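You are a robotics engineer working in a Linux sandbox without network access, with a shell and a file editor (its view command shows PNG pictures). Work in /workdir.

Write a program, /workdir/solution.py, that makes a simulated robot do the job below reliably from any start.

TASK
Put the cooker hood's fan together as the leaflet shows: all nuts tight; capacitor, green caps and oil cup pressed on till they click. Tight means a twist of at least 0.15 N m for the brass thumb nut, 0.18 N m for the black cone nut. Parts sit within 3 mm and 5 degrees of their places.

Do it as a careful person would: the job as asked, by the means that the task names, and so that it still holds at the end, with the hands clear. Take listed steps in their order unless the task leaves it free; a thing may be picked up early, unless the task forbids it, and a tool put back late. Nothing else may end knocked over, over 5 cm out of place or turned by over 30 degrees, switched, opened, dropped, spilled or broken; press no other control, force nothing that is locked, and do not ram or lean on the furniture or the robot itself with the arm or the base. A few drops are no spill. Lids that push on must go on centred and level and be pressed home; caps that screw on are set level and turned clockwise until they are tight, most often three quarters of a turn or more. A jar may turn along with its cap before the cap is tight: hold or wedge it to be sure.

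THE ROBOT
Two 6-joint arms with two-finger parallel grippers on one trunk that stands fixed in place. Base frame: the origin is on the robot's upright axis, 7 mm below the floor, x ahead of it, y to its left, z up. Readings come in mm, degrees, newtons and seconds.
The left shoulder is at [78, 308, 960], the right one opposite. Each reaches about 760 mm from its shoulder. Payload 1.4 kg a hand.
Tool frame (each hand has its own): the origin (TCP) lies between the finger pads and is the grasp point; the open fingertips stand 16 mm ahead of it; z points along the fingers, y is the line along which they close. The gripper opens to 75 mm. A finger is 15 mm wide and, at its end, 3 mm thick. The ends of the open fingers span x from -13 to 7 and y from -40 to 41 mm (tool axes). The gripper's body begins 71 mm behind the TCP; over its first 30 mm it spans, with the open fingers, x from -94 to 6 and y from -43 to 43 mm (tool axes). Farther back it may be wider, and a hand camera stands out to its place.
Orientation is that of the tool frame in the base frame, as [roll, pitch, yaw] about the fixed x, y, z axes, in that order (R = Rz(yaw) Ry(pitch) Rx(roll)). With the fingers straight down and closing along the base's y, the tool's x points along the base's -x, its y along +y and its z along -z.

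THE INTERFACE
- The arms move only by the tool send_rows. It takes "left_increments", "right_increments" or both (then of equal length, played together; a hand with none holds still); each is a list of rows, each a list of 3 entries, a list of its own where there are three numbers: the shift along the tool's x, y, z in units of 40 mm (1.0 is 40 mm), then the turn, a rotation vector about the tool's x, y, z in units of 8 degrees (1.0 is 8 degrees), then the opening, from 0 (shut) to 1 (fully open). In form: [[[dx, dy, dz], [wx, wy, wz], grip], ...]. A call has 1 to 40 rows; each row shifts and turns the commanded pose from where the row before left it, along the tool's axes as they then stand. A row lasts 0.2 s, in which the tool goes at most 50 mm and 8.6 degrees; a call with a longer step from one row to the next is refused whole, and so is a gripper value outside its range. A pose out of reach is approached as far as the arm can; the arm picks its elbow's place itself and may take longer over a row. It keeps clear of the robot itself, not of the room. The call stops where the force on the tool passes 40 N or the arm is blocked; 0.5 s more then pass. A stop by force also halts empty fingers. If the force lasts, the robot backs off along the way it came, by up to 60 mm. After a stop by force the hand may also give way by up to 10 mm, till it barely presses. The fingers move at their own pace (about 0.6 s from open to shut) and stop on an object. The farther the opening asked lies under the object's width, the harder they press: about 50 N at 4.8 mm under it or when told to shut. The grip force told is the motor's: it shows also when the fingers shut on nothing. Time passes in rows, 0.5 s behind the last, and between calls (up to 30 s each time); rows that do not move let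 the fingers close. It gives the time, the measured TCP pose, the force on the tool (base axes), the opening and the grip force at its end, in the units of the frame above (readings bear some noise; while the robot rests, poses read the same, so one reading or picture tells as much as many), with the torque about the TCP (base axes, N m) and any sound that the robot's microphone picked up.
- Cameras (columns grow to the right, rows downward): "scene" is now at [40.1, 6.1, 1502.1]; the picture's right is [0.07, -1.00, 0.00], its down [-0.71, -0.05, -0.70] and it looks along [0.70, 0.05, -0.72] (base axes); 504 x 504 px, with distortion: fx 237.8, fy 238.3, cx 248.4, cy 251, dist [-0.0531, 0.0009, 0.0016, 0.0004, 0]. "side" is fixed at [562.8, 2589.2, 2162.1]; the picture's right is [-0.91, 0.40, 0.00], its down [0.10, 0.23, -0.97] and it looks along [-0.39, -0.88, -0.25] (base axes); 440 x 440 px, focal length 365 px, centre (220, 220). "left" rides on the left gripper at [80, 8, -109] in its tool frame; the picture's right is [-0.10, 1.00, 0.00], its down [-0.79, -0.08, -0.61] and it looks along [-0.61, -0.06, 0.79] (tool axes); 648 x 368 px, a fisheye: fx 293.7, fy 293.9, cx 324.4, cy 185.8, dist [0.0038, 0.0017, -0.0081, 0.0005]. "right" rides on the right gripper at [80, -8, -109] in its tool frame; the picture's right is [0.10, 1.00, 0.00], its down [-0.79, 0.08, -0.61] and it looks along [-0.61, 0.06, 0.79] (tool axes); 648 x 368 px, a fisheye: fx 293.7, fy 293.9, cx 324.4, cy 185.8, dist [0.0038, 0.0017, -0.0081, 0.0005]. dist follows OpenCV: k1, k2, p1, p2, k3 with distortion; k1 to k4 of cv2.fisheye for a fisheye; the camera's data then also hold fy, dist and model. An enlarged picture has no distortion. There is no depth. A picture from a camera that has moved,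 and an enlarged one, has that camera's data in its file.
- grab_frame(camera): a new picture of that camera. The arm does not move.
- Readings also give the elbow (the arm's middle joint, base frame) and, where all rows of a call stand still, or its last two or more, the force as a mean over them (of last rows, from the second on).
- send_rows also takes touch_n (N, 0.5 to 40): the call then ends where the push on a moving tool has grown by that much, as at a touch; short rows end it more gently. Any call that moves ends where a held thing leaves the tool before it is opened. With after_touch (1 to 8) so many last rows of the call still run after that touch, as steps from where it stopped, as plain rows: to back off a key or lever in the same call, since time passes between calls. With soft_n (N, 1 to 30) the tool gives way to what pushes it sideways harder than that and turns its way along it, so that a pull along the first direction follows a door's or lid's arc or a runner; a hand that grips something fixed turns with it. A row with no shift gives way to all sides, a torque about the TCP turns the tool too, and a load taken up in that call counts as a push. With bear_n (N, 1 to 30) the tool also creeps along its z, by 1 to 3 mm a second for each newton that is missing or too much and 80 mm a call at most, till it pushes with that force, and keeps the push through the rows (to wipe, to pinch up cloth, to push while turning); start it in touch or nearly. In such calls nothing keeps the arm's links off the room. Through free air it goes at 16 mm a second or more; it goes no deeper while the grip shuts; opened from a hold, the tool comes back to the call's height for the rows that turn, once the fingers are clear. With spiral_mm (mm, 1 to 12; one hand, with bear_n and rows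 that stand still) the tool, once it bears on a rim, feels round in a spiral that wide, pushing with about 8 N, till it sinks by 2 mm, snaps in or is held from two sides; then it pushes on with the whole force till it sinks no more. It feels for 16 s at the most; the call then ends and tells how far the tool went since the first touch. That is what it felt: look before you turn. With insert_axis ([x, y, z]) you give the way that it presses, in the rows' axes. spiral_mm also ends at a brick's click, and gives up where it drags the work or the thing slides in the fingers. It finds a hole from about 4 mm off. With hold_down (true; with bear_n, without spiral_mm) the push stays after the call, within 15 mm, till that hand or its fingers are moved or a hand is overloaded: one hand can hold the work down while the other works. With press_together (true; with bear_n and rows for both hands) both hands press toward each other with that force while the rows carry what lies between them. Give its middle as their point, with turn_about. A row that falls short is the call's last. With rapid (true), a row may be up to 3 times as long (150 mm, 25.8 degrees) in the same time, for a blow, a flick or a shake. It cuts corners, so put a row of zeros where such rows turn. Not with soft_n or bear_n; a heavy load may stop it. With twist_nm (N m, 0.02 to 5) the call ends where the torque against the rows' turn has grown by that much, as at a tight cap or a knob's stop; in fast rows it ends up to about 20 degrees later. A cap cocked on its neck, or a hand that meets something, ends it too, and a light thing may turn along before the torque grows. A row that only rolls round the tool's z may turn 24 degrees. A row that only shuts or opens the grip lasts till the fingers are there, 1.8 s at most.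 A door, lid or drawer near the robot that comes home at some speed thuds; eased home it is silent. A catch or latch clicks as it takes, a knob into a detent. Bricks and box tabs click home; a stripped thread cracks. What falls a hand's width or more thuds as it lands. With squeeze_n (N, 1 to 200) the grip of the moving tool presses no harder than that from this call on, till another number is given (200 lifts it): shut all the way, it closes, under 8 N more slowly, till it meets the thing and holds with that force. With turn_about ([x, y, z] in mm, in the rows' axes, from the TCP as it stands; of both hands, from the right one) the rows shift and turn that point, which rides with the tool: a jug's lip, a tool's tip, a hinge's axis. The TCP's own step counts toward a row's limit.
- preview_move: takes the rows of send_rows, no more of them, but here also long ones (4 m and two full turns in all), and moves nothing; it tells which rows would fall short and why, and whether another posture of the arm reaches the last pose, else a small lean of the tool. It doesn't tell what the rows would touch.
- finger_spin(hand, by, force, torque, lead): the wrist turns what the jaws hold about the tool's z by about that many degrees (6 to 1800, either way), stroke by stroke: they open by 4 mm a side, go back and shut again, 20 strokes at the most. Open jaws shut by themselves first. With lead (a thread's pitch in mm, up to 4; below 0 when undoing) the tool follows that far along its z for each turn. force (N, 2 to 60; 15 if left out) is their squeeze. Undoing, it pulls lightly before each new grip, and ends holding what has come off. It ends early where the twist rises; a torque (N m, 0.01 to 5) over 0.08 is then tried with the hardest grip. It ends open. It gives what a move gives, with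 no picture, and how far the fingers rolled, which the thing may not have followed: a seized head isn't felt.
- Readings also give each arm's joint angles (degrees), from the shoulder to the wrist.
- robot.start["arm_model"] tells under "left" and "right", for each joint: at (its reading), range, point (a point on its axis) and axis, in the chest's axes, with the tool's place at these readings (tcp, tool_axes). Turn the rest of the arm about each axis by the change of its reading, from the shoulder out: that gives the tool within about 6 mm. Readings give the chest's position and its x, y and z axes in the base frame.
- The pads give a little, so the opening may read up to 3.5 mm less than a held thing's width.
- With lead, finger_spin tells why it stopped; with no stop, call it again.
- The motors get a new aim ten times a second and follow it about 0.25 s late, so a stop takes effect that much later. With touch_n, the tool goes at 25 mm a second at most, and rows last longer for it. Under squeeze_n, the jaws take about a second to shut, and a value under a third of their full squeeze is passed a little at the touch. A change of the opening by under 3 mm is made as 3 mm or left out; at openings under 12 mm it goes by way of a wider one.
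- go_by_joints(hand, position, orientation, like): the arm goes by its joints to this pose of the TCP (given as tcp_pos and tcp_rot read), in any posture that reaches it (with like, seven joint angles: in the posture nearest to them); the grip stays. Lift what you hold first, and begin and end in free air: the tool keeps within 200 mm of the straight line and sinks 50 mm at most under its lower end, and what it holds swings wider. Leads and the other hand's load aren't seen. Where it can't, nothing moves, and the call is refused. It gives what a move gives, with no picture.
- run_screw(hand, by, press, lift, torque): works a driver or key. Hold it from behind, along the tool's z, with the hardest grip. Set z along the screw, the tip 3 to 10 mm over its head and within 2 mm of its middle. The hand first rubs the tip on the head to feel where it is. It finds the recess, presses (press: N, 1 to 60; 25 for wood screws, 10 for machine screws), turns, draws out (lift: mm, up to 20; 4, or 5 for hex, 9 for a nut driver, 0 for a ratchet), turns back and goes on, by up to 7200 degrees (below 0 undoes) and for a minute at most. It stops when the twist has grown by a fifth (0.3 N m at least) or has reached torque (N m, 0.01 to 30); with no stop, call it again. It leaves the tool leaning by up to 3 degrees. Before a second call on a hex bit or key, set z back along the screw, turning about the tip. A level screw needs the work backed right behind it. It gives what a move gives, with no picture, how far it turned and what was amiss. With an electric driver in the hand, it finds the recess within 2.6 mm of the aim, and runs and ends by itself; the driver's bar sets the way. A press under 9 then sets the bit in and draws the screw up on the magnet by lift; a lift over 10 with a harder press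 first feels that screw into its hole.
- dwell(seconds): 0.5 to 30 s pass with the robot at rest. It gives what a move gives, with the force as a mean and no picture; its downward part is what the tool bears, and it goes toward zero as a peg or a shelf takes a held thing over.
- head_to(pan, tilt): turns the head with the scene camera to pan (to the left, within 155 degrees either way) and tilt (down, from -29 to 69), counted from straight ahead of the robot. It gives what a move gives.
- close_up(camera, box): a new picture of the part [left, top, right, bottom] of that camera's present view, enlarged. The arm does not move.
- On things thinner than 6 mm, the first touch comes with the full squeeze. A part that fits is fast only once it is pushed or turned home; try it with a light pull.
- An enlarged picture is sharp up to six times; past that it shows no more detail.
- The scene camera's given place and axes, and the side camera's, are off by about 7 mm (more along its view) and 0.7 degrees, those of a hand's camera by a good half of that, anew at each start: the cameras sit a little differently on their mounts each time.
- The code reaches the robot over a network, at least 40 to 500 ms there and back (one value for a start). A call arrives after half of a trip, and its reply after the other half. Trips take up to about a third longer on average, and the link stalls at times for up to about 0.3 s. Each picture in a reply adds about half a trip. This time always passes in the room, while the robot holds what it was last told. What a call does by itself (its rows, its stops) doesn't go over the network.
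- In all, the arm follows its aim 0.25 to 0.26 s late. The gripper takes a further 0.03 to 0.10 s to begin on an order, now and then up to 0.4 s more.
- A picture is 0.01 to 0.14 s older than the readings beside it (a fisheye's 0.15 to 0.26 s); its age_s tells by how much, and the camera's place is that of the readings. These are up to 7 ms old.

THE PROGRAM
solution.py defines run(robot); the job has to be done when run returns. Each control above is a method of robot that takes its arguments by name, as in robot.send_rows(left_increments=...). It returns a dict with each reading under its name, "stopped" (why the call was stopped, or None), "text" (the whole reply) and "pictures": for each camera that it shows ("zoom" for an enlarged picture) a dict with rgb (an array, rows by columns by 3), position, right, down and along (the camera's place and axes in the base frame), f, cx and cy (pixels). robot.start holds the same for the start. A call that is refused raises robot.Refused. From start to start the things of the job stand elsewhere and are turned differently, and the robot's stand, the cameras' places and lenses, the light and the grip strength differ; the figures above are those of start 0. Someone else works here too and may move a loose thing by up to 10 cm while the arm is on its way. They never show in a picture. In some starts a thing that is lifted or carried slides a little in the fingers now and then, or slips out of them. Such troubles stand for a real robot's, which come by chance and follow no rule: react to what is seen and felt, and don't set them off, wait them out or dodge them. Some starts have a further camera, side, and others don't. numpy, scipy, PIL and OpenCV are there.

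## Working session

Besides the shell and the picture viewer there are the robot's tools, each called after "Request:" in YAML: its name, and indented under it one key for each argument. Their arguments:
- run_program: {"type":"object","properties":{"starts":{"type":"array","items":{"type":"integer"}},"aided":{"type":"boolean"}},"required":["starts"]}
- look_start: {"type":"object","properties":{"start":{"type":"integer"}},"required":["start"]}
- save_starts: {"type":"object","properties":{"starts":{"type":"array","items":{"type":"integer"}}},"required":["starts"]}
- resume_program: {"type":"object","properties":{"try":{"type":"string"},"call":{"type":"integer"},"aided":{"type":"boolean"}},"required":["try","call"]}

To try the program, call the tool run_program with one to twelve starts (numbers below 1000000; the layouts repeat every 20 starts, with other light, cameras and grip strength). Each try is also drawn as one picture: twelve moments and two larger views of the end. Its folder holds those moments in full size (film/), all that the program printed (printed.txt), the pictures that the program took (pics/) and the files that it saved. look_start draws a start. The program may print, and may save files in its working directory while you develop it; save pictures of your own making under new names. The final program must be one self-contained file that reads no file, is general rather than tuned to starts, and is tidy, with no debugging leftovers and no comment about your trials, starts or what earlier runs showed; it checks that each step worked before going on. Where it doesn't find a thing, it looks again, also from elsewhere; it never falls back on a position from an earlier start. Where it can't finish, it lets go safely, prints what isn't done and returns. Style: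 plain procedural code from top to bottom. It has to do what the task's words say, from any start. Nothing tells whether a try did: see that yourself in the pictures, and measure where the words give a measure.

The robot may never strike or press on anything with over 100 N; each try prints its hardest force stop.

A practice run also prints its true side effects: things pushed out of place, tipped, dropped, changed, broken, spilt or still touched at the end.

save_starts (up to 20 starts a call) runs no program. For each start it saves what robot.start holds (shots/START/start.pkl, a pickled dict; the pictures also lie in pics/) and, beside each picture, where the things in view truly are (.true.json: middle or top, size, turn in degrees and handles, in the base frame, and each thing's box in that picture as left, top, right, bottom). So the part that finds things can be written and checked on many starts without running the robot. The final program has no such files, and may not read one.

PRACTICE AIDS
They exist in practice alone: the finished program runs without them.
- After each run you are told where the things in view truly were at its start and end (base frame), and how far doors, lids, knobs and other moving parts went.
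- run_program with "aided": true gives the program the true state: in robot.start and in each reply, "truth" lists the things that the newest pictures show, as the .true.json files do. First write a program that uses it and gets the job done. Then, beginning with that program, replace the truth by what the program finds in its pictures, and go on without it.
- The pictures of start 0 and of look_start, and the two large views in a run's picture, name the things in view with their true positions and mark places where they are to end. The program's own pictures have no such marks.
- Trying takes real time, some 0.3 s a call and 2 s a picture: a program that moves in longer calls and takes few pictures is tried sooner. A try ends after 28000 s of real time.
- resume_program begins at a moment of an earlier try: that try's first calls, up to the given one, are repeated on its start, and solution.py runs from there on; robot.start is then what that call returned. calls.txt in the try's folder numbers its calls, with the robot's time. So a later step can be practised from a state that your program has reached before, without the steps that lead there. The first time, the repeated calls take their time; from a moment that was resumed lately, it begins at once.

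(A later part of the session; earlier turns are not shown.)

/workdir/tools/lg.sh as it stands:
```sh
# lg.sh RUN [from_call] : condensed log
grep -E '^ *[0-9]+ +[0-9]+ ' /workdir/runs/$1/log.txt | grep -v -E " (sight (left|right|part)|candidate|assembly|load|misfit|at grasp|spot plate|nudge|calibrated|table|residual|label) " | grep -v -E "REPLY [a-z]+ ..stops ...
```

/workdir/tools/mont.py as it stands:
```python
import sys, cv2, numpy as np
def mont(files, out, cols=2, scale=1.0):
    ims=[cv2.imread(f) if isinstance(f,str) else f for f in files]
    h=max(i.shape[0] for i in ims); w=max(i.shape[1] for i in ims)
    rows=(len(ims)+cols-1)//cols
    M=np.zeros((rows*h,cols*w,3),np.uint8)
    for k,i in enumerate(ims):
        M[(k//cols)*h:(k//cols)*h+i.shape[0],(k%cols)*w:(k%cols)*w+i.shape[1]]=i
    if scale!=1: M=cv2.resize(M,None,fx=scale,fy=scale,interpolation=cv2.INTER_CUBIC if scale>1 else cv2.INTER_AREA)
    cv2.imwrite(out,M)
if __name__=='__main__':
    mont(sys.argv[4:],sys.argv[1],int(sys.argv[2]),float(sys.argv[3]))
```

Request:
run_program:
  starts: [122,124,126,127,128,129,131,132,135,136,137,138]

```text
start 122: the program ran to its end; ended at 3041 s after 1659 calls; force stops 1, the hardest at 40 N; side effects: none; picture: runs/038_start122/film.png
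truly, at the start (base frame, mm): fan back plate middle [557.0, 152.0, 809.0], turned -89.0 degrees; fan motor middle [390.0, -98.0, 790.0], turned 30.0 degrees; rubber mount middle [433.0, 353.0, 760.0], turned -106.0 degrees; rubber mount middle [378.0, 271.0, 750.0], turned 160.0 degrees; rubber mount middle [536.0, 435.0, 760.0], turned 45.0 degrees; white shaft spacer middle [522.0, -152.0, 760.0], turned 67.0 degrees; fan impeller middle [639.0, -59.0, 775.0], turned -102.0 degrees; fan housing middle [534.0, 592.0, 815.0], turned -177.0 degrees; grease guard middle [709.0, -239.0, 775.0], turned 132.0 degrees; brass thumb nut middle [392.0, 624.0, 753.0], turned -51.0 degrees; brass thumb nut middle [476.0, 436.0, 763.0], turned -39.0 degrees; brass thumb nut middle [584.0, 440.0, 763.0], turned -74.0 degrees; black cone nut middle [522.0, -96.0, 769.0], turned -18.0 degrees; green push cap middle [424.0, 401.0, 763.0], turned 93.0 degrees; green push cap middle [400.0, 319.0, 763.0], turned -104.0 degrees; green push cap middle [650.0, 370.0, 763.0], turned 34.0 degrees
truly, at the end (base frame, mm): fan back plate middle [485.0, 128.0, 809.0], turned -87.0 degrees; fan motor middle [476.0, 142.0, 804.0], turned 33.0 degrees; rubber mount middle [450.0, 180.0, 762.0], turned -138.0 degrees; rubber mount middle [546.0, 132.0, 762.0], turned -161.0 degrees; rubber mount middle [456.0, 73.0, 762.0], turned 17.0 degrees; white shaft spacer middle [484.0, 129.0, 807.0], turned 107.0 degrees; fan impeller middle [484.0, 129.0, 834.0], turned -83.0 degrees; fan housing middle [483.0, 129.0, 817.0], turned -87.0 degrees; grease guard middle [485.0, 130.0, 891.0], turned -164.0 degrees; brass thumb nut middle [547.0, 132.0, 781.0], turned -94.0 degrees; brass thumb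 nut middle [451.0, 180.0, 780.0], turned -60.0 degrees; brass thumb nut middle [457.0, 73.0, 781.0], turned -142.0 degrees; black cone nut middle [484.0, 129.0, 848.0], turned -8.0 degrees; green push cap middle [513.0, 224.0, 873.0], turned 65.0 degrees; green push cap middle [525.0, 37.0, 873.0], turned -135.0 degrees; green push cap middle [385.0, 122.0, 873.0], turned -1.0 degrees
FAILED + calibration[0] + calibration[1] * weight_on(q)
             ~~^~~~~~~~~~~~~~~~
TypeError: unsupported operand type(s) for +: 'NoneType' and 'float'

start 124: the program ran to its end; ended at 2239 s after 1131 calls; force stops 0; side effects: none; picture: runs/038_start124/film.png
truly, at the start (base frame, mm): fan back plate middle [502.0, 215.0, 809.0], turned -79.0 degrees; fan motor middle [458.0, -35.0, 790.0], turned -78.0 degrees; rubber mount middle [292.0, 313.0, 750.0], turned -115.0 degrees; rubber mount middle [279.0, 372.0, 750.0], turned 106.0 degrees; rubber mount middle [306.0, 464.0, 760.0], turned -78.0 degrees; white shaft spacer middle [415.0, -289.0, 750.0], turned -166.0 degrees; fan impeller middle [626.0, 11.0, 775.0], turned -78.0 degrees; fan housing middle [454.0, 565.0, 815.0], turned -78.0 degrees; grease guard middle [704.0, -121.0, 775.0], turned 97.0 degrees; brass thumb nut middle [295.0, 517.0, 763.0], turned -78.0 degrees; brass thumb nut middle [284.0, 568.0, 763.0], turned -78.0 degrees; brass thumb nut middle [274.0, 619.0, 763.0], turned -78.0 degrees; black cone nut middle [427.0, -154.0, 769.0], turned 32.0 degrees; green push cap middle [365.0, 369.0, 763.0], turned 93.0 degrees; green push cap middle [479.0, 338.0, 753.0], turned -5.0 degrees; green push cap middle [452.0, 433.0, 763.0], turned 52.0 degrees
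truly, at the end (base frame, mm): fan back plate middle [435.0, 180.0, 809.0], turned -78.0 degrees; fan motor middle [450.0, 184.0, 804.0], turned -78.0 degrees; rubber mount middle [495.0, 194.0, 762.0], turned 146.0 degrees; rubber mount middle [416.0, 121.0, 762.0], turned -10.0 degrees; rubber mount middle [393.0, 226.0, 762.0], turned -83.0 degrees; white shaft spacer middle [435.0, 181.0, 808.0], turned -89.0 degrees; fan impeller middle [434.0, 181.0, 835.0], turned -83.0 degrees; fan housing middle [433.0, 180.0, 817.0], turned -77.0 degrees; grease guard middle [434.0, 180.0, 891.0], turned 153.0 degrees; brass thumb nut middle [416.0, 121.0, 781.0], turned -157.0 degrees; brass thumb nut middle [394.0, 226.0, 781.0], turned -159.0 degrees; brass thumb nut middle [496.0, 193.0, 781.0], turned -143.0 degrees; black cone nut middle [435.0, 181.0, 847.0], turned 53.0 degrees; green push cap middle [489.0, 96.0, 873.0], turned 43.0 degrees; green push cap middle [449.0, 279.0, 873.0], turned -144.0 degrees; green push cap middle [338.0, 159.0, 873.0], turned 20.0 degrees
The fan is put together.

start 126: the program ran to its end; ended at 2759 s after 1185 calls; force stops 0; side effects: none; picture: runs/038_start126/film.png
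truly, at the start (base frame, mm): fan back plate middle [511.0, 120.0, 808.0], turned -76.0 degrees; fan motor middle [456.0, -118.0, 789.0], turned -166.0 degrees; rubber mount middle [513.0, 301.0, 759.0], turned -32.0 degrees; rubber mount middle [326.0, 294.0, 759.0], turned 155.0 degrees; rubber mount middle [282.0, 481.0, 759.0], turned 30.0 degrees; white shaft spacer middle [585.0, -364.0, 749.0], turned 141.0 degrees; fan impeller middle [613.0, -70.0, 774.0], turned -74.0 degrees; fan housing middle [474.0, 522.0, 814.0], turned 101.0 degrees; grease guard middle [721.0, -310.0, 770.0], turned -110.0 degrees; brass thumb nut middle [256.0, 577.0, 752.0], turned 87.0 degrees; brass thumb nut middle [282.0, 424.0, 762.0], turned -48.0 degrees; brass thumb nut middle [355.0, 365.0, 762.0], turned 156.0 degrees; black cone nut middle [518.0, -283.0, 768.0], turned 15.0 degrees; green push cap middle [262.0, 233.0, 752.0], turned 159.0 degrees; green push cap middle [566.0, 349.0, 762.0], turned -141.0 degrees; green push cap middle [489.0, 359.0, 762.0], turned 142.0 degrees
truly, at the end (base frame, mm): fan back plate middle [404.0, 100.0, 808.0], turned -72.0 degrees; fan motor middle [418.0, 104.0, 803.0], turned -72.0 degrees; rubber mount middle [358.0, 141.0, 761.0], turned 173.0 degrees; rubber mount middle [462.0, 119.0, 761.0], turned -76.0 degrees; white shaft spacer middle [403.0, 99.0, 806.0], turned 172.0 degrees; fan impeller middle [403.0, 100.0, 833.0], turned -54.0 degrees; fan housing middle [402.0, 101.0, 816.0], turned -72.0 degrees; grease guard middle [404.0, 100.0, 890.0], turned -103.0 degrees; brass thumb nut middle [463.0, 120.0, 779.0], turned 13.0 degrees; brass thumb nut middle [358.0, 142.0, 780.0], turned 179.0 degrees; brass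 thumb nut middle [391.0, 40.0, 780.0], turned 15.0 degrees; black cone nut middle [403.0, 100.0, 845.0], turned 45.0 degrees; green push cap middle [466.0, 22.0, 872.0], turned 67.0 degrees; green push cap middle [309.0, 69.0, 872.0], turned 173.0 degrees; green push cap middle [407.0, 200.0, 872.0], turned 87.0 degrees; brown oil cup middle [404.0, 100.0, 910.0], turned -60.0 degrees
The fan is put together.

start 127: the program ran to its end; ended at 2563 s after 1483 calls; force stops 0; side effects: none; picture: runs/038_start127/film.png
truly, at the start (base frame, mm): fan back plate middle [581.0, -62.0, 811.0], turned -99.0 degrees; fan motor middle [464.0, -303.0, 793.0], turned -45.0 degrees; rubber mount middle [417.0, 285.0, 756.0], turned 85.0 degrees; rubber mount middle [423.0, 113.0, 762.0], turned 141.0 degrees; rubber mount middle [475.0, 286.0, 762.0], turned 176.0 degrees; white shaft spacer middle [360.0, -454.0, 756.0], turned -75.0 degrees; fan impeller middle [629.0, -284.0, 777.0], turned -94.0 degrees; fan housing middle [621.0, 288.0, 817.0], turned -94.0 degrees; grease guard middle [619.0, -484.0, 777.0], turned 102.0 degrees; brass thumb nut middle [462.0, 437.0, 756.0], turned -92.0 degrees; brass thumb nut middle [474.0, 350.0, 765.0], turned 131.0 degrees; brass thumb nut middle [531.0, 453.0, 755.0], turned -22.0 degrees; black cone nut middle [502.0, -536.0, 766.0], turned -41.0 degrees; green push cap middle [453.0, 199.0, 765.0], turned -71.0 degrees; green push cap middle [408.0, 183.0, 755.0], turned 53.0 degrees; green push cap middle [673.0, 107.0, 765.0], turned 95.0 degrees
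truly, at the end (base frame, mm): fan back plate middle [495.0, -49.0, 811.0], turned -93.0 degrees; fan motor middle [488.0, -34.0, 807.0], turned 27.0 degrees; rubber mount middle [461.0, -102.0, 764.0], turned 69.0 degrees; rubber mount middle [557.0, -52.0, 764.0], turned 108.0 degrees; rubber mount middle [466.0, 7.0, 764.0], turned -175.0 degrees; white shaft spacer middle [496.0, -48.0, 810.0], turned -46.0 degrees; fan impeller middle [495.0, -48.0, 837.0], turned -91.0 degrees; fan housing middle [493.0, -48.0, 819.0], turned -93.0 degrees; grease guard middle [495.0, -48.0, 893.0], turned 144.0 degrees; brass thumb nut middle [557.0, -52.0, 783.0], turned 149.0 degrees; brass thumb nut middle [467.0, 6.0, 783.0], turned 42.0 degrees; brass thumb nut middle [462.0, -101.0, 783.0], turned -101.0 degrees; black cone nut middle [496.0, -48.0, 849.0], turned 15.0 degrees; green push cap middle [534.0, 43.0, 876.0], turned -87.0 degrees; green push cap middle [525.0, -144.0, 876.0], turned 49.0 degrees; green push cap middle [395.0, -44.0, 876.0], turned 76.0 degrees
The fan is put together.

start 128: the program ran to its end; ended at 1690 s after 802 calls; force stops 0; side effects: none; picture: runs/038_start128/film.png
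truly, at the start (base frame, mm): fan back plate middle [521.0, 174.0, 803.0], turned 179.0 degrees; fan motor middle [419.0, -76.0, 785.0], turned -92.0 degrees; rubber mount middle [364.0, 300.0, 744.0], turned -126.0 degrees; rubber mount middle [630.0, 329.0, 754.0], turned -10.0 degrees; rubber mount middle [405.0, 453.0, 754.0], turned -91.0 degrees; white shaft spacer middle [494.0, -171.0, 754.0], turned 177.0 degrees; fan impeller middle [581.0, -54.0, 769.0], turned 15.0 degrees; fan housing middle [577.0, 561.0, 809.0], turned 75.0 degrees; grease guard middle [492.0, -326.0, 768.0], turned 82.0 degrees; brass thumb nut middle [406.0, 507.0, 757.0], turned -91.0 degrees; brass thumb nut middle [407.0, 559.0, 757.0], turned -91.0 degrees; brass thumb nut middle [393.0, 641.0, 757.0], turned 137.0 degrees; black cone nut middle [434.0, -187.0, 763.0], turned -92.0 degrees; green push cap middle [484.0, 355.0, 757.0], turned -91.0 degrees; green push cap middle [366.0, 584.0, 747.0], turned 47.0 degrees; green push cap middle [676.0, 329.0, 757.0], turned -121.0 degrees
truly, at the end (base frame, mm): fan back plate middle [434.0, 162.0, 803.0], turned 177.0 degrees; fan motor middle [448.0, 169.0, 799.0], turned -63.0 degrees; rubber mount middle [430.0, 100.0, 756.0], turned 110.0 degrees; rubber mount middle [382.0, 197.0, 756.0], turned -29.0 degrees; rubber mount middle [489.0, 191.0, 756.0], turned -123.0 degrees; white shaft spacer middle [409.0, -126.0, 754.0], turned 173.0 degrees; fan impeller middle [581.0, -54.0, 769.0], turned 15.0 degrees; fan housing middle [577.0, 561.0, 809.0], turned 75.0 degrees; grease guard middle [492.0, -328.0, 767.0], turned 82.0 degrees; brass thumb nut middle [489.0, 191.0, 775.0], turned -72.0 degrees; brass thumb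 nut middle [431.0, 101.0, 775.0], turned 9.0 degrees; black cone nut middle [434.0, -187.0, 763.0], turned -92.0 degrees; green push cap middle [484.0, 355.0, 757.0], turned -91.0 degrees; green push cap middle [366.0, 584.0, 747.0], turned 47.0 degrees; green push cap middle [676.0, 329.0, 757.0], turned -121.0 degrees; brown oil cup middle [360.0, -328.0, 758.0], turned 42.0 degrees
Stopped, as the spacer could not be put on. Not done: spacer, impeller, cone nut, housing, green cap, green cap, green cap, grease guard, oil cup.

start 129: the program ran to its end; ended at 2073 s after 1029 calls; force stops 1, the hardest at 40 N; side effects: none; picture: runs/038_start129/film.png
truly, at the start (base frame, mm): fan back plate middle [541.0, 111.0, 803.0], turned -90.0 degrees; fan motor middle [466.0, -127.0, 784.0], turned 175.0 degrees; rubber mount middle [481.0, 274.0, 754.0], turned 2.0 degrees; rubber mount middle [627.0, 320.0, 754.0], turned 33.0 degrees; rubber mount middle [369.0, 365.0, 754.0], turned -85.0 degrees; white shaft spacer middle [395.0, -361.0, 744.0], turned 28.0 degrees; fan impeller middle [639.0, -119.0, 769.0], turned -86.0 degrees; fan housing middle [517.0, 486.0, 809.0], turned -97.0 degrees; grease guard middle [661.0, -324.0, 769.0], turned -145.0 degrees; brass thumb nut middle [364.0, 419.0, 757.0], turned -85.0 degrees; brass thumb nut middle [359.0, 471.0, 757.0], turned -85.0 degrees; brass thumb nut middle [348.0, 589.0, 747.0], turned -74.0 degrees; black cone nut middle [385.0, -254.0, 753.0], turned -118.0 degrees; green push cap middle [539.0, 317.0, 757.0], turned -95.0 degrees; green push cap middle [320.0, 385.0, 747.0], turned -125.0 degrees; green push cap middle [338.0, 239.0, 747.0], turned 159.0 degrees
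truly, at the end (base frame, mm): fan back plate middle [465.0, 79.0, 803.0], turned -89.0 degrees; fan motor middle [456.0, 65.0, 798.0], turned 151.0 degrees; rubber mount middle [434.0, 25.0, 756.0], turned 9.0 degrees; rubber mount middle [527.0, 79.0, 756.0], turned -135.0 degrees; white shaft spacer middle [464.0, 79.0, 802.0], turned 102.0 degrees; fan impeller middle [464.0, 79.0, 829.0], turned -67.0 degrees; fan housing middle [463.0, 79.0, 811.0], turned -89.0 degrees; grease guard middle [465.0, 81.0, 885.0], turned -88.0 degrees; brass thumb nut middle [435.0, 24.0, 776.0], turned 12.0 degrees; brass thumb nut middle [433.0, 132.0, 775.0], turned 113.0 degrees; brass thumb nut middle [527.0, 80.0, 775.0], turned -156.0 degrees; black cone nut middle [464.0, 79.0, 841.0], turned -117.0 degrees; green push cap middle [365.0, 77.0, 867.0], turned -136.0 degrees; green push cap middle [501.0, -15.0, 867.0], turned -122.0 degrees; green push cap middle [497.0, 173.0, 867.0], turned 93.0 degrees; brown oil cup middle [465.0, 81.0, 906.0], turned 174.0 degrees
The fan is put together.

start 131: the program ran to its end; ended at 1156 s after 675 calls; force stops 0; side effects: none; picture: runs/038_start131/film.png
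truly, at the start (base frame, mm): fan back plate middle [543.0, -40.0, 807.0], turned -99.0 degrees; fan motor middle [435.0, -270.0, 788.0], turned 13.0 degrees; rubber mount middle [488.0, 137.0, 758.0], turned -62.0 degrees; rubber mount middle [469.0, 191.0, 758.0], turned -40.0 degrees; rubber mount middle [468.0, 246.0, 758.0], turned 125.0 degrees; white shaft spacer middle [445.0, -374.0, 758.0], turned 137.0 degrees; fan impeller middle [616.0, -271.0, 773.0], turned -94.0 degrees; fan housing middle [649.0, 368.0, 813.0], turned -91.0 degrees; grease guard middle [647.0, -471.0, 773.0], turned -7.0 degrees; brass thumb nut middle [467.0, 460.0, 751.0], turned -9.0 degrees; brass thumb nut middle [452.0, 291.0, 761.0], turned -156.0 degrees; brass thumb nut middle [505.0, 381.0, 761.0], turned 171.0 degrees; black cone nut middle [526.0, -391.0, 767.0], turned 108.0 degrees; green push cap middle [623.0, 193.0, 761.0], turned 93.0 degrees; green push cap middle [559.0, 222.0, 761.0], turned 119.0 degrees; green push cap middle [729.0, 198.0, 761.0], turned 121.0 degrees
truly, at the end (base frame, mm): fan back plate middle [495.0, -33.0, 807.0], turned -94.0 degrees; fan motor middle [488.0, -19.0, 802.0], turned 26.0 degrees; rubber mount middle [460.0, -85.0, 760.0], turned -61.0 degrees; rubber mount middle [468.0, 23.0, 760.0], turned -70.0 degrees; rubber mount middle [557.0, -37.0, 760.0], turned 78.0 degrees; white shaft spacer middle [445.0, -374.0, 758.0], turned 137.0 degrees; fan impeller middle [616.0, -271.0, 773.0], turned -94.0 degrees; fan housing middle [649.0, 368.0, 813.0], turned -91.0 degrees; grease guard middle [647.0, -471.0, 773.0], turned -7.0 degrees; brass thumb nut middle [467.0, 460.0, 751.0], turned -9.0 degrees; brass thumb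 nut middle [557.0, -37.0, 780.0], turned -149.0 degrees; brass thumb nut middle [505.0, 381.0, 761.0], turned 171.0 degrees; black cone nut middle [526.0, -391.0, 767.0], turned 108.0 degrees; green push cap middle [623.0, 193.0, 761.0], turned 93.0 degrees; green push cap middle [559.0, 222.0, 761.0], turned 119.0 degrees; brown oil cup middle [501.0, -506.0, 766.0], turned 118.0 degrees
FAILED ')
                                                                                                 ^^^^^^^^^^^^^^^^^^^^^^^^^^^^
Exception: dev limit

start 132: the program ran to its end; ended at 2231 s after 1148 calls; force stops 0; side effects: none; picture: runs/038_start132/film.png
truly, at the start (base frame, mm): fan back plate middle [522.0, 198.0, 797.0], turned 13.0 degrees; fan motor middle [458.0, -152.0, 778.0], turned -170.0 degrees; rubber mount middle [429.0, 432.0, 748.0], turned 71.0 degrees; rubber mount middle [294.0, 382.0, 738.0], turned -114.0 degrees; rubber mount middle [347.0, 664.0, 738.0], turned 31.0 degrees; white shaft spacer middle [373.0, 26.0, 738.0], turned -135.0 degrees; fan impeller middle [645.0, -14.0, 763.0], turned -78.0 degrees; fan housing middle [556.0, 573.0, 803.0], turned -164.0 degrees; grease guard middle [737.0, -208.0, 763.0], turned -54.0 degrees; brass thumb nut middle [305.0, 648.0, 741.0], turned 36.0 degrees; brass thumb nut middle [338.0, 533.0, 751.0], turned 42.0 degrees; brass thumb nut middle [272.0, 606.0, 751.0], turned -168.0 degrees; black cone nut middle [446.0, -315.0, 747.0], turned -58.0 degrees; green push cap middle [371.0, 423.0, 751.0], turned 146.0 degrees; green push cap middle [595.0, 407.0, 751.0], turned 154.0 degrees; green push cap middle [389.0, 351.0, 751.0], turned -106.0 degrees
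truly, at the end (base frame, mm): fan back plate middle [445.0, 161.0, 797.0], turned 14.0 degrees; fan motor middle [459.0, 157.0, 792.0], turned -106.0 degrees; rubber mount middle [504.0, 144.0, 750.0], turned -81.0 degrees; rubber mount middle [430.0, 222.0, 750.0], turned -39.0 degrees; white shaft spacer middle [444.0, 162.0, 796.0], turned -120.0 degrees; fan impeller middle [444.0, 161.0, 823.0], turned -53.0 degrees; fan housing middle [444.0, 160.0, 805.0], turned 14.0 degrees; grease guard middle [444.0, 163.0, 879.0], turned -6.0 degrees; brass thumb nut middle [400.0, 119.0, 769.0], turned -23.0 degrees; brass thumb nut middle [504.0, 144.0, 769.0], turned -10.0 degrees; brass thumb nut middle [430.0, 222.0, 769.0], turned 78.0 degrees; black cone nut middle [444.0, 161.0, 835.0], turned -35.0 degrees; green push cap middle [528.0, 217.0, 861.0], turned 115.0 degrees; green push cap middle [468.0, 64.0, 861.0], turned 65.0 degrees; green push cap middle [346.0, 173.0, 861.0], turned -135.0 degrees; brown oil cup middle [444.0, 163.0, 899.0], turned 19.0 degrees
The fan is put together.

start 135: the program ran to its end; ended at 603 s after 414 calls; force stops 0; side effects: hf capacitor is still touched; picture: runs/038_start135/film.png
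truly, at the start (base frame, mm): fan back plate middle [542.0, 205.0, 798.0], turned -81.0 degrees; fan motor middle [455.0, -21.0, 779.0], turned 163.0 degrees; rubber mount middle [488.0, 371.0, 749.0], turned 83.0 degrees; rubber mount middle [342.0, 405.0, 749.0], turned -81.0 degrees; rubber mount middle [335.0, 452.0, 749.0], turned -81.0 degrees; white shaft spacer middle [485.0, -141.0, 749.0], turned 131.0 degrees; fan impeller middle [651.0, -73.0, 764.0], turned 109.0 degrees; fan housing middle [483.0, 510.0, 804.0], turned -81.0 degrees; grease guard middle [692.0, -259.0, 762.0], turned -118.0 degrees; brass thumb nut middle [319.0, 501.0, 752.0], turned 165.0 degrees; brass thumb nut middle [389.0, 652.0, 752.0], turned -62.0 degrees; brass thumb nut middle [295.0, 652.0, 743.0], turned 103.0 degrees; black cone nut middle [392.0, -197.0, 748.0], turned -151.0 degrees; green push cap middle [650.0, 402.0, 741.0], turned 82.0 degrees; green push cap middle [294.0, 431.0, 742.0], turned -29.0 degrees; green push cap middle [528.0, 344.0, 741.0], turned -160.0 degrees
truly, at the end (base frame, mm): fan back plate middle [445.0, 170.0, 798.0], turned -89.0 degrees; fan motor middle [455.0, -21.0, 779.0], turned 163.0 degrees; rubber mount middle [488.0, 371.0, 749.0], turned 83.0 degrees; rubber mount middle [342.0, 405.0, 749.0], turned -81.0 degrees; rubber mount middle [335.0, 452.0, 749.0], turned -81.0 degrees; white shaft spacer middle [485.0, -141.0, 749.0], turned 131.0 degrees; fan impeller middle [651.0, -73.0, 764.0], turned 109.0 degrees; fan housing middle [483.0, 510.0, 804.0], turned -81.0 degrees; grease guard middle [692.0, -259.0, 762.0], turned -118.0 degrees; brass thumb nut middle [319.0, 501.0, 752.0], turned 165.0 degrees; brass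 thumb nut middle [389.0, 652.0, 752.0], turned -62.0 degrees; brass thumb nut middle [295.0, 652.0, 743.0], turned 103.0 degrees; black cone nut middle [392.0, -197.0, 748.0], turned -151.0 degrees; green push cap middle [650.0, 402.0, 741.0], turned 82.0 degrees; green push cap middle [294.0, 431.0, 742.0], turned -29.0 degrees; green push cap middle [528.0, 344.0, 741.0], turned -160.0 degrees
FAILED ')
                                                                                                 ^^^^^^^^^^^^^^^^^^^^^^^^^^^^
Exception: dev limit

start 136: the program ran to its end; ended at 738 s after 394 calls; force stops 0; side effects: hf capacitor is still touched; picture: runs/038_start136/film.png
truly, at the start (base frame, mm): fan back plate middle [614.0, 119.0, 798.0], turned 176.0 degrees; fan motor middle [401.0, -122.0, 780.0], turned 14.0 degrees; rubber mount middle [410.0, 255.0, 739.0], turned -114.0 degrees; rubber mount middle [656.0, 293.0, 749.0], turned 126.0 degrees; rubber mount middle [457.0, 399.0, 749.0], turned -92.0 degrees; white shaft spacer middle [456.0, -335.0, 749.0], turned 109.0 degrees; fan impeller middle [605.0, -143.0, 764.0], turned 167.0 degrees; fan housing middle [644.0, 496.0, 804.0], turned 129.0 degrees; grease guard middle [704.0, -336.0, 761.0], turned 17.0 degrees; brass thumb nut middle [459.0, 453.0, 752.0], turned -92.0 degrees; brass thumb nut middle [461.0, 545.0, 752.0], turned 25.0 degrees; brass thumb nut middle [460.0, 609.0, 742.0], turned 100.0 degrees; black cone nut middle [441.0, -246.0, 758.0], turned 71.0 degrees; green push cap middle [420.0, 423.0, 742.0], turned 72.0 degrees; green push cap middle [449.0, 312.0, 752.0], turned -84.0 degrees; green push cap middle [704.0, 272.0, 752.0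], turned 51.0 degrees
truly, at the end (base frame, mm): fan back plate middle [499.0, 109.0, 798.0], turned 179.0 degrees; fan motor middle [401.0, -122.0, 780.0], turned 14.0 degrees; rubber mount middle [410.0, 255.0, 739.0], turned -114.0 degrees; rubber mount middle [656.0, 293.0, 749.0], turned 126.0 degrees; rubber mount middle [457.0, 399.0, 749.0], turned -92.0 degrees; white shaft spacer middle [456.0, -336.0, 749.0], turned 109.0 degrees; fan impeller middle [605.0, -144.0, 764.0], turned 167.0 degrees; fan housing middle [644.0, 496.0, 804.0], turned 129.0 degrees; grease guard middle [704.0, -336.0, 761.0], turned 17.0 degrees; brass thumb nut middle [459.0, 453.0, 752.0], turned -92.0 degrees; brass thumb nut middle [460.0, 609.0, 742.0], turned 100.0 degrees; black cone nut middle [441.0, -246.0, 758.0], turned 71.0 degrees; green push cap middle [420.0, 423.0, 742.0], turned 72.0 degrees; green push cap middle [449.0, 312.0, 752.0], turned -84.0 degrees; green push cap middle [704.0, 272.0, 752.0], turned 51.0 degrees; brown oil cup middle [526.0, -343.0, 758.0], turned -3.0 degrees
Stopped, as there is no room to set the capacitor down. Not done: capacitor, rubber mount, rubber mount, rubber mount, motor, thumb nut, thumb nut, thumb nut, spacer, impeller, cone nut, housing, green cap, green cap, green cap, grease guard, oil cup.

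start 137: the program ran to its end; ended at 2214 s after 1142 calls; force stops 0; side effects: none; picture: runs/038_start137/film.png
truly, at the start (base frame, mm): fan back plate middle [567.0, -41.0, 801.0], turned -99.0 degrees; fan motor middle [422.0, -271.0, 783.0], turned -95.0 degrees; rubber mount middle [524.0, 168.0, 752.0], turned 116.0 degrees; rubber mount middle [362.0, 275.0, 742.0], turned 147.0 degrees; rubber mount middle [406.0, 455.0, 742.0], turned -132.0 degrees; white shaft spacer middle [487.0, -376.0, 752.0], turned -165.0 degrees; fan impeller middle [597.0, -275.0, 767.0], turned -95.0 degrees; fan housing middle [572.0, 301.0, 807.0], turned -93.0 degrees; grease guard middle [634.0, -476.0, 767.0], turned 118.0 degrees; brass thumb nut middle [406.0, 295.0, 755.0], turned -93.0 degrees; brass thumb nut middle [417.0, 245.0, 755.0], turned -167.0 degrees; brass thumb nut middle [496.0, 458.0, 745.0], turned 72.0 degrees; black cone nut middle [391.0, -400.0, 761.0], turned -88.0 degrees; green push cap middle [443.0, 118.0, 755.0], turned 88.0 degrees; green push cap middle [370.0, 341.0, 745.0], turned -8.0 degrees; green push cap middle [676.0, 120.0, 755.0], turned -163.0 degrees
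truly, at the end (base frame, mm): fan back plate middle [457.0, -47.0, 801.0], turned -104.0 degrees; fan motor middle [472.0, -51.0, 797.0], turned -104.0 degrees; rubber mount middle [413.0, -92.0, 754.0], turned 114.0 degrees; rubber mount middle [518.0, -61.0, 754.0], turned 157.0 degrees; rubber mount middle [439.0, 13.0, 754.0], turned 119.0 degrees; white shaft spacer middle [456.0, -47.0, 800.0], turned -111.0 degrees; fan impeller middle [456.0, -47.0, 827.0], turned -66.0 degrees; fan housing middle [457.0, -42.0, 809.0], turned -121.0 degrees; grease guard middle [634.0, -476.0, 767.0], turned 118.0 degrees; brass thumb nut middle [517.0, -62.0, 773.0], turned -138.0 degrees; brass thumb nut middle [440.0, 13.0, 773.0], turned 167.0 degrees; brass thumb nut middle [414.0, -92.0, 773.0], turned 1.0 degrees; black cone nut middle [456.0, -48.0, 839.0], turned -54.0 degrees; green push cap middle [443.0, 118.0, 755.0], turned 88.0 degrees; green push cap middle [370.0, 341.0, 745.0], turned -8.0 degrees; green push cap middle [676.0, 120.0, 755.0], turned -163.0 degrees
Stopped, as the housing was not found. Not done: housing, green cap, green cap, green cap, grease guard, oil cup.

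start 138: the program ran to its end; ended at 638 s after 383 calls; force stops 0; side effects: none; picture: runs/038_start138/film.png
truly, at the start (base frame, mm): fan back plate middle [454.0, 269.0, 813.0], turned -82.0 degrees; fan motor middle [324.0, 7.0, 794.0], turned -86.0 degrees; rubber mount middle [296.0, 470.0, 764.0], turned -146.0 degrees; rubber mount middle [237.0, 305.0, 754.0], turned -124.0 degrees; rubber mount middle [267.0, 734.0, 754.0], turned 107.0 degrees; white shaft spacer middle [396.0, -169.0, 764.0], turned 45.0 degrees; fan impeller middle [540.0, 47.0, 779.0], turned -83.0 degrees; fan housing middle [520.0, 657.0, 819.0], turned 74.0 degrees; grease guard middle [613.0, -184.0, 777.0], turned -9.0 degrees; brass thumb nut middle [254.0, 541.0, 767.0], turned 33.0 degrees; brass thumb nut middle [252.0, 623.0, 767.0], turned -83.0 degrees; brass thumb nut middle [231.0, 706.0, 767.0], turned -36.0 degrees; black cone nut middle [305.0, -207.0, 763.0], turned -145.0 degrees; green push cap middle [539.0, 454.0, 767.0], turned -75.0 degrees; green push cap middle [277.0, 408.0, 767.0], turned 3.0 degrees; green push cap middle [312.0, 420.0, 767.0], turned -61.0 degrees
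truly, at the end (base frame, mm): fan back plate middle [397.0, 242.0, 813.0], turned -82.0 degrees; fan motor middle [324.0, 7.0, 794.0], turned -86.0 degrees; rubber mount middle [359.0, 290.0, 766.0], turned 127.0 degrees; rubber mount middle [237.0, 305.0, 754.0], turned -124.0 degrees; rubber mount middle [458.0, 250.0, 766.0], turned 40.0 degrees; white shaft spacer middle [396.0, -169.0, 764.0], turned 45.0 degrees; fan impeller middle [540.0, 47.0, 779.0], turned -83.0 degrees; fan housing middle [520.0, 657.0, 819.0], turned 74.0 degrees; grease guard middle [613.0, -184.0, 777.0], turned -9.0 degrees; brass thumb nut middle [254.0, 541.0, 767.0], turned 33.0 degrees; brass thumb nut middle [252.0, 623.0, 767.0], turned -83.0 degrees; brass thumb nut middle [231.0, 706.0, 767.0], turned -36.0 degrees; black cone nut middle [305.0, -207.0, 763.0], turned -145.0 degrees; green push cap middle [539.0, 454.0, 767.0], turned -75.0 degrees; green push cap middle [277.0, 408.0, 767.0], turned 3.0 degrees; green push cap middle [312.0, 420.0, 767.0], turned -61.0 degrees
Stopped, as the rubber mount could not be put on. Not done: rubber mount, motor, thumb nut, thumb nut, thumb nut, spacer, impeller, cone nut, housing, green cap, green cap, green cap, grease guard, oil cup.
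```

```bash
cd /workdir; for d in runs/038_*; do echo -n "$d: "; grep -E "==== STEP" $d/log.txt | awk '{printf "%s ", $2-l; l=$2}'; echo; done; tail -22 runs/038_start122/log.txt | cut -c1-170
```

```text
runs/038_start122: 120 90 150 45 60 44 214 102 122 61 37 284 67 44 34 56 57 
runs/038_start124: 128 62 64 58 39 40 98 99 111 30 39 75 45 40 50 33 54 
runs/038_start126: 110 57 35 139 30 38 101 104 114 30 35 89 46 72 32 37 69 
runs/038_start127: 109 62 70 204 121 51 177 144 95 60 39 103 41 37 47 40 43 
runs/038_start128: 110 77 40 33 40 41 130 103 73 
runs/038_start129: 110 55 39 35 35 31 102 98 90 44 36 84 48 49 45 30 47 
runs/038_start131: 110 83 43 34 61 43 
runs/038_start132: 139 73 104 53 36 38 91 87 79 34 41 79 66 34 30 33 76 
runs/038_start135: 113 
runs/038_start136: 121 
runs/038_start137: 109 63 46 47 45 39 127 124 102 35 50 106 
runs/038_start138: 169 99 53 40 
    ~~~~~^^^^^^^^^^^^^^^^^^^
  File "solution.py", line 2448, in refit
    if only_press and take_hold(hand, part, grasp):
                      ~~~~~~~~~^^^^^^^^^^^^^^^^^^^
  File "solution.py", line 1653, in take_hold
    if not travel(hand, joints_for(hand, shifted(part['pose'] @ grip, 28 * UP))):
           ~~~~~~^^^^^^^^^^^^^^^^^^^^^^^^^^^^^^^^^^^^^^^^^^^^^^^^^^^^^^^^^^^^^^^
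  File "solution.py", line 697, in travel
    corners = find_path(hand, goal, 22) or find_path(hand, goal, 8)
              ~~~~~~~~~^^^^^^^^^^^^^^^^
  File "solution.py", line 661, in find_path
    nodes = [arm['q'], goal] + stepping_stones(hand, arm['q']) + stepping_stones(hand, goal)
                                                                 ~~~~~~~~~~~~~~~^^^^^^^^^^^^
  File "solution.py", line 644, in stepping_stones
    tool = tool_at(hand, q)
  File "solution.py", line 197, in tool_at
    return true_tool(hand, ARM[hand]['calibration'], q)
  File "solution.py", line 188, in true_tool
    angles = q + calibration[0] + calibration[1] * weight_on(q)
             ~~^~~~~~~~~~~~~~~~
TypeError: unsupported operand type(s) for +: 'NoneType' and 'float'
```

```bash
cd /workdir && sh tools/lg.sh 038_start122 1545 1660 | cut -c1-130 | grep -v "lined up"; echo; sh tools/lg.sh 038_start128 645 720 | cut -c1-140
```

```text
1546 inspect grease guard right 424 0.76 0.46 [2.22 -0.24 1.13]
1546 PLAN grease guard (39, 'right', (345, 48, 0), -210) {'left': 0, 'right': 15} 169.48
1546 PICK right grease guard (345, 48, 0) [700.58 -235.22 754.43]
1559 closed grease guard 34.9 36
1561 weight 1.01 [-0.31 -1.52 0.93 -0.78 -0.01 -0.1 ] [0. -0.45 -0.28 -0.87 0.21 -0. ]
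1561 STATE held1561 cpu 169.85
1579 LANDED grease guard 433 [-0.63 -0.23 6.43 1.85 -0.4 -0.01] [-3.7 -5.3 0.3]
1581 bear 5 [-2.5 -4.2 5.7] [1.76 -2.57 9.31 0.71 -0.32 -0. ] 34.9
1583 PUSHED [-0.39 -0.95 7.79 0.16 0.3 -0. ]
1587 SEAT grease guard 436 0.73 [-0.82 -0.25 125.75] 0.26
1587 STATE 15 cpu 172.2
1587 ==== STEP 16 oil cup
1589 inspect oil cup right 437 0.68 16.16 [-0.37 2.16 2.02]
1589 PLAN oil cup (43, 'right', (180, 42, 0), -45) {'left': 4, 'right': 36} 174.03
1589 PICK right oil cup (180, 42, 0) [513.37 -336.24 753.1 ]
1599 closed oil cup 44.7 46
1601 STATE held1601 cpu 174.34
1624 LANDED oil cup 448 [-2.3 -2.06 -0.1 0.75 -0.03 -0. ] [-4.6 -4.3 2.7]
1638 LANDED oil cup 454 [-0.08 -0.22 12.61 2.07 -1.28 -0. ] [-5.3 -5.9 -0.1]
1640 bear 8 [-3.9 -4.1 10.4] [1.68 -1.94 17.02 0.75 -0.54 -0. ] 44.7
1641 bear 14 [-2.4 -3.3 17.3] [3.99 -1.53 20.16 1.13 -1.14 0. ] 44.7
1642 REPLY right ['heard: snap', 'stops so far: 1, the hardest at 40 N']
1642 bear 20 [-1.2 -3.1 23.9] [6.95 0.92 31.1 2.17 -2.43 0. ] 44.7
1644 PUSHED [1.56 1.73 14.32 0.1 -0.11 0. ]
1645 CENTRE [1.71 0.67 0.96 0. 0. 0. ]
1647 CENTRE [1.75 0.62 0.93 0. 0. 0. ]
1649 CENTRE [1.77 0.64 0.92 0. 0. 0. ]
1651 CENTRE [1.8 0.61 0.9 0. 0. 0. ]
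1653 CENTRE [1.79 0.58 0.94 0. 0. 0. ]
1659 SEAT oil cup 462 0.67 [-2.4 0.08 153.25] 0.3
1659 PICK right oil cup (180, 42, 0) [472.69 135.07 897.25]
1659 Traceback (most recent call last):

645 back [-0.86 -0.54 -0.65 0.06 0.75 0.05]
646 SEAT thumb nut 195 0.63 [53.47 -31.01 28.28] 1.52
647 STATE 7 cpu 94.85
647 ==== STEP 8 spacer
650 inspect spacer right 196 0.04 93.16 [2.27 -1.9 0.32]
658 inspect impeller right 200 0.72 0.14 [0.26 2.11 -1.3 ]
660 inspect grease guard right 201 0.36 8.44 [1.5 -0.02 -1.83]
669 inspect spacer left 205 0.33 93.58 [2.69 -0.31 -0.47]
678 inspect spacer right 209 0.59 37.44 [-4.39 -0.44 4.04]
678 PLAN spacer None {'left': 7, 'right': 19} 102.0
678 NO REGRASP spacer {'left': 0, 'right': 10}
680 inspect grease guard right 210 0.46 8.4 [0.67 -0.38 -1.76]
688 inspect grease guard right 214 0.47 11.29 [-5.56 -0.58 3.95]
696 inspect spacer right 218 0.67 30.63 [0.69 7.53 -1.92]
696 PLAN spacer None {'left': 7, 'right': 19} 109.48
696 NO REGRASP spacer {'left': 0, 'right': 9}
698 inspect grease guard right 219 0.39 0.96 [-1.64 -3.2 0.73]
706 inspect grease guard right 223 0.39 1.35 [-0.59 -3.61 1.37]
714 inspect spacer right 227 0.56 31.52 [-4.29 5.21 2.39]
714 PLAN spacer None {'left': 7, 'right': 19} 117.42
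714 NO REGRASP spacer {'left': 0, 'right': 10}
716 inspect grease guard right 228 0.39 0.25 [-0.02 4.62 -8.18]
```

```bash
cd /workdir && for s in 122 124 126 127 129 132; do echo $s; awk '/PUSHED/{b=""} {b=b"\n"$0} END{print b}' runs/038_start$s/log.txt | grep -E "nudge|CENTRE|SEAT" | sed -E 's/ +/ /g' | cut -c1-120; done; python3 tools/mont.py /tmp/m.jpg 4 0.55 runs/038_start128/v{196,201,205,209,210,218,219,227}.jpg
```

```text
122
3028 1645 CENTRE [1.71 0.67 0.96 0. 0. 0. ]
3030 1646 nudge [ 0. 0.02 0. -0.44 0.25 0. ] [ 0. -0.15 0.12 -0.07 0.25 0.03]
3030 1647 CENTRE [1.75 0.62 0.93 0. 0. 0. ]
3031 1648 nudge [ 0. 0.02 0. -0.44 0.27 0. ] [-0. -0.05 0.06 -0.07 0.02 0.02]
3031 1649 CENTRE [1.77 0.64 0.92 0. 0. 0. ]
3033 1650 nudge [ 0. 0.02 0. -0.45 0.27 0. ] [-0.01 -0.03 -0.01 0.02 0.03 0.1 ]
3033 1651 CENTRE [1.8 0.61 0.9 0. 0. 0. ]
3035 1652 nudge [ 0. 0.03 0. -0.45 0.28 0. ] [-0.02 -0.02 0.02 -0.05 -0.01 -0.06]
3035 1653 CENTRE [1.79 0.58 0.94 0. 0. 0. ]
3036 1654 nudge [ 0. 0.02 0. -0.44 0.28 0. ] [-0.02 -0.07 0.09 -0.08 -0. -0.06]
3040 1659 SEAT oil cup 462 0.67 [ -2.4 0.08 153.25] 0.3
124
2229 1123 CENTRE [ 1.28 -0.11 1.44 0. 0. 0. ]
2230 1124 nudge [ 0. -0.21 0. -0.22 0.09 0. ] [ 0.15 0.06 -0.1 0.09 0.03 0.09]
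2230 1125 CENTRE [ 0.91 -0.36 1.42 0. 0. 0. ]
2235 1130 SEAT oil cup 348 0.82 [ -0.49 -0.73 153.29] 0.12
126
2741 1175 CENTRE [ 1.42 -1.54 1.26 0. 0. 0. ]
2744 1176 nudge [ 0. -0.16 0. 0.1 0.64 0. ] [ 0.01 -0.03 -0.13 0.32 0.27 0.03]
2744 1177 CENTRE [ 1.22 -0.68 1.01 0. 0. 0. ]
2746 1178 nudge [ 0. -0.1 0. -0.04 0.42 0. ] [ 0. 0.06 -0.16 0.2 0.41 0. ]
2746 1179 CENTRE [0.36 0.04 0.74 0. 0. 0. ]
2752 1184 SEAT oil cup 364 0.72 [ -0.14 -0.01 153.04] 0.19
127
2553 1477 CENTRE [-0.03 -0.99 1.28 0. 0. 0. ]
2558 1482 SEAT oil cup 429 0.73 [ -0.87 -0.17 153.04] 0.21
129
2056 1014 CENTRE [4.85 1.1 0.17 0. 0. 0. ]
2058 1015 nudge [ 0. 0.1 0. -0.71 0.4 0. ] [ 0.09 0.07 -0.15 -0.25 0.23 -0.01]
2058 1016 CENTRE [ 3.83 0.4 -0.22 0. 0. 0. ]
2060 1017 nudge [ 0. 0.13 0. -0.61 0.56 0. ] [ 0.09 0.03 -0.03 -0.08 0.25 -0.01]
2060 1018 CENTRE [ 3.27 0.38 -0.37 0. 0. 0. ]
2061 1019 nudge [ 0. 0.14 0. -0.61 0.56 0. ] [ 0.02 0.13 -0.18 0.08 -0.05 -0.02]
2061 1020 CENTRE [ 3.26 0.41 -0.42 0. 0. 0. ]
2062 1021 nudge [ 0. 0.15 0. -0.62 0.56 0. ] [ 0.07 0.07 -0.09 0.02 0.02 -0.04]
2062 1022 CENTRE [ 3.24 0.41 -0.46 0. 0. 0. ]
2064 1023 nudge [ 0. 0.15 0. -0.62 0.56 0. ] [ 0.07 0.13 -0.19 0.09 0.04 -0.05]
2068 1028 SEAT oil cup 321 0.68 [ -2.18 -0.34 153.19] 0.42
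132
2214 1133 CENTRE [3.09 0.86 1.21 0. 0. 0. ]
2216 1134 nudge [ 0. 0.04 0. -0.67 0.54 0. ] [-0.05 -0.05 0.11 -0.11 -0.02 0.08]
2216 1135 CENTRE [3.03 0.8 1.22 0. 0. 0. ]
2217 1136 nudge [ 0. 0.03 0. -0.65 0.56 0. ] [ 0.02 0.06 -0.13 -0.02 0.23 0.21]
2217 1137 CENTRE [2.49 0.58 1.16 0. 0. 0. ]
2219 1138 nudge [ 0. 0.01 0. -0.52 0.48 0. ] [ 0.03 -0.03 0.01 0.05 0.07 -0. ]
2219 1139 CENTRE [2.49 0.54 1.16 0. 0. 0. ]
2220 1140 nudge [ 0. 0.01 0. -0.51 0.49 0. ] [ 0.08 -0.03 -0.01 0.01 0.3 0.18]
2220 1141 CENTRE [2.22 0.46 1.1 0. 0. 0. ]
2221 1142 nudge [ 0. -0. 0. -0.45 0.44 0. ] [-0.02 0.05 -0.02 -0.01 0.06 0.27]
2226 1147 SEAT oil cup 366 0.71 [ -0.05 1.47 153.3 ] 0.21
```

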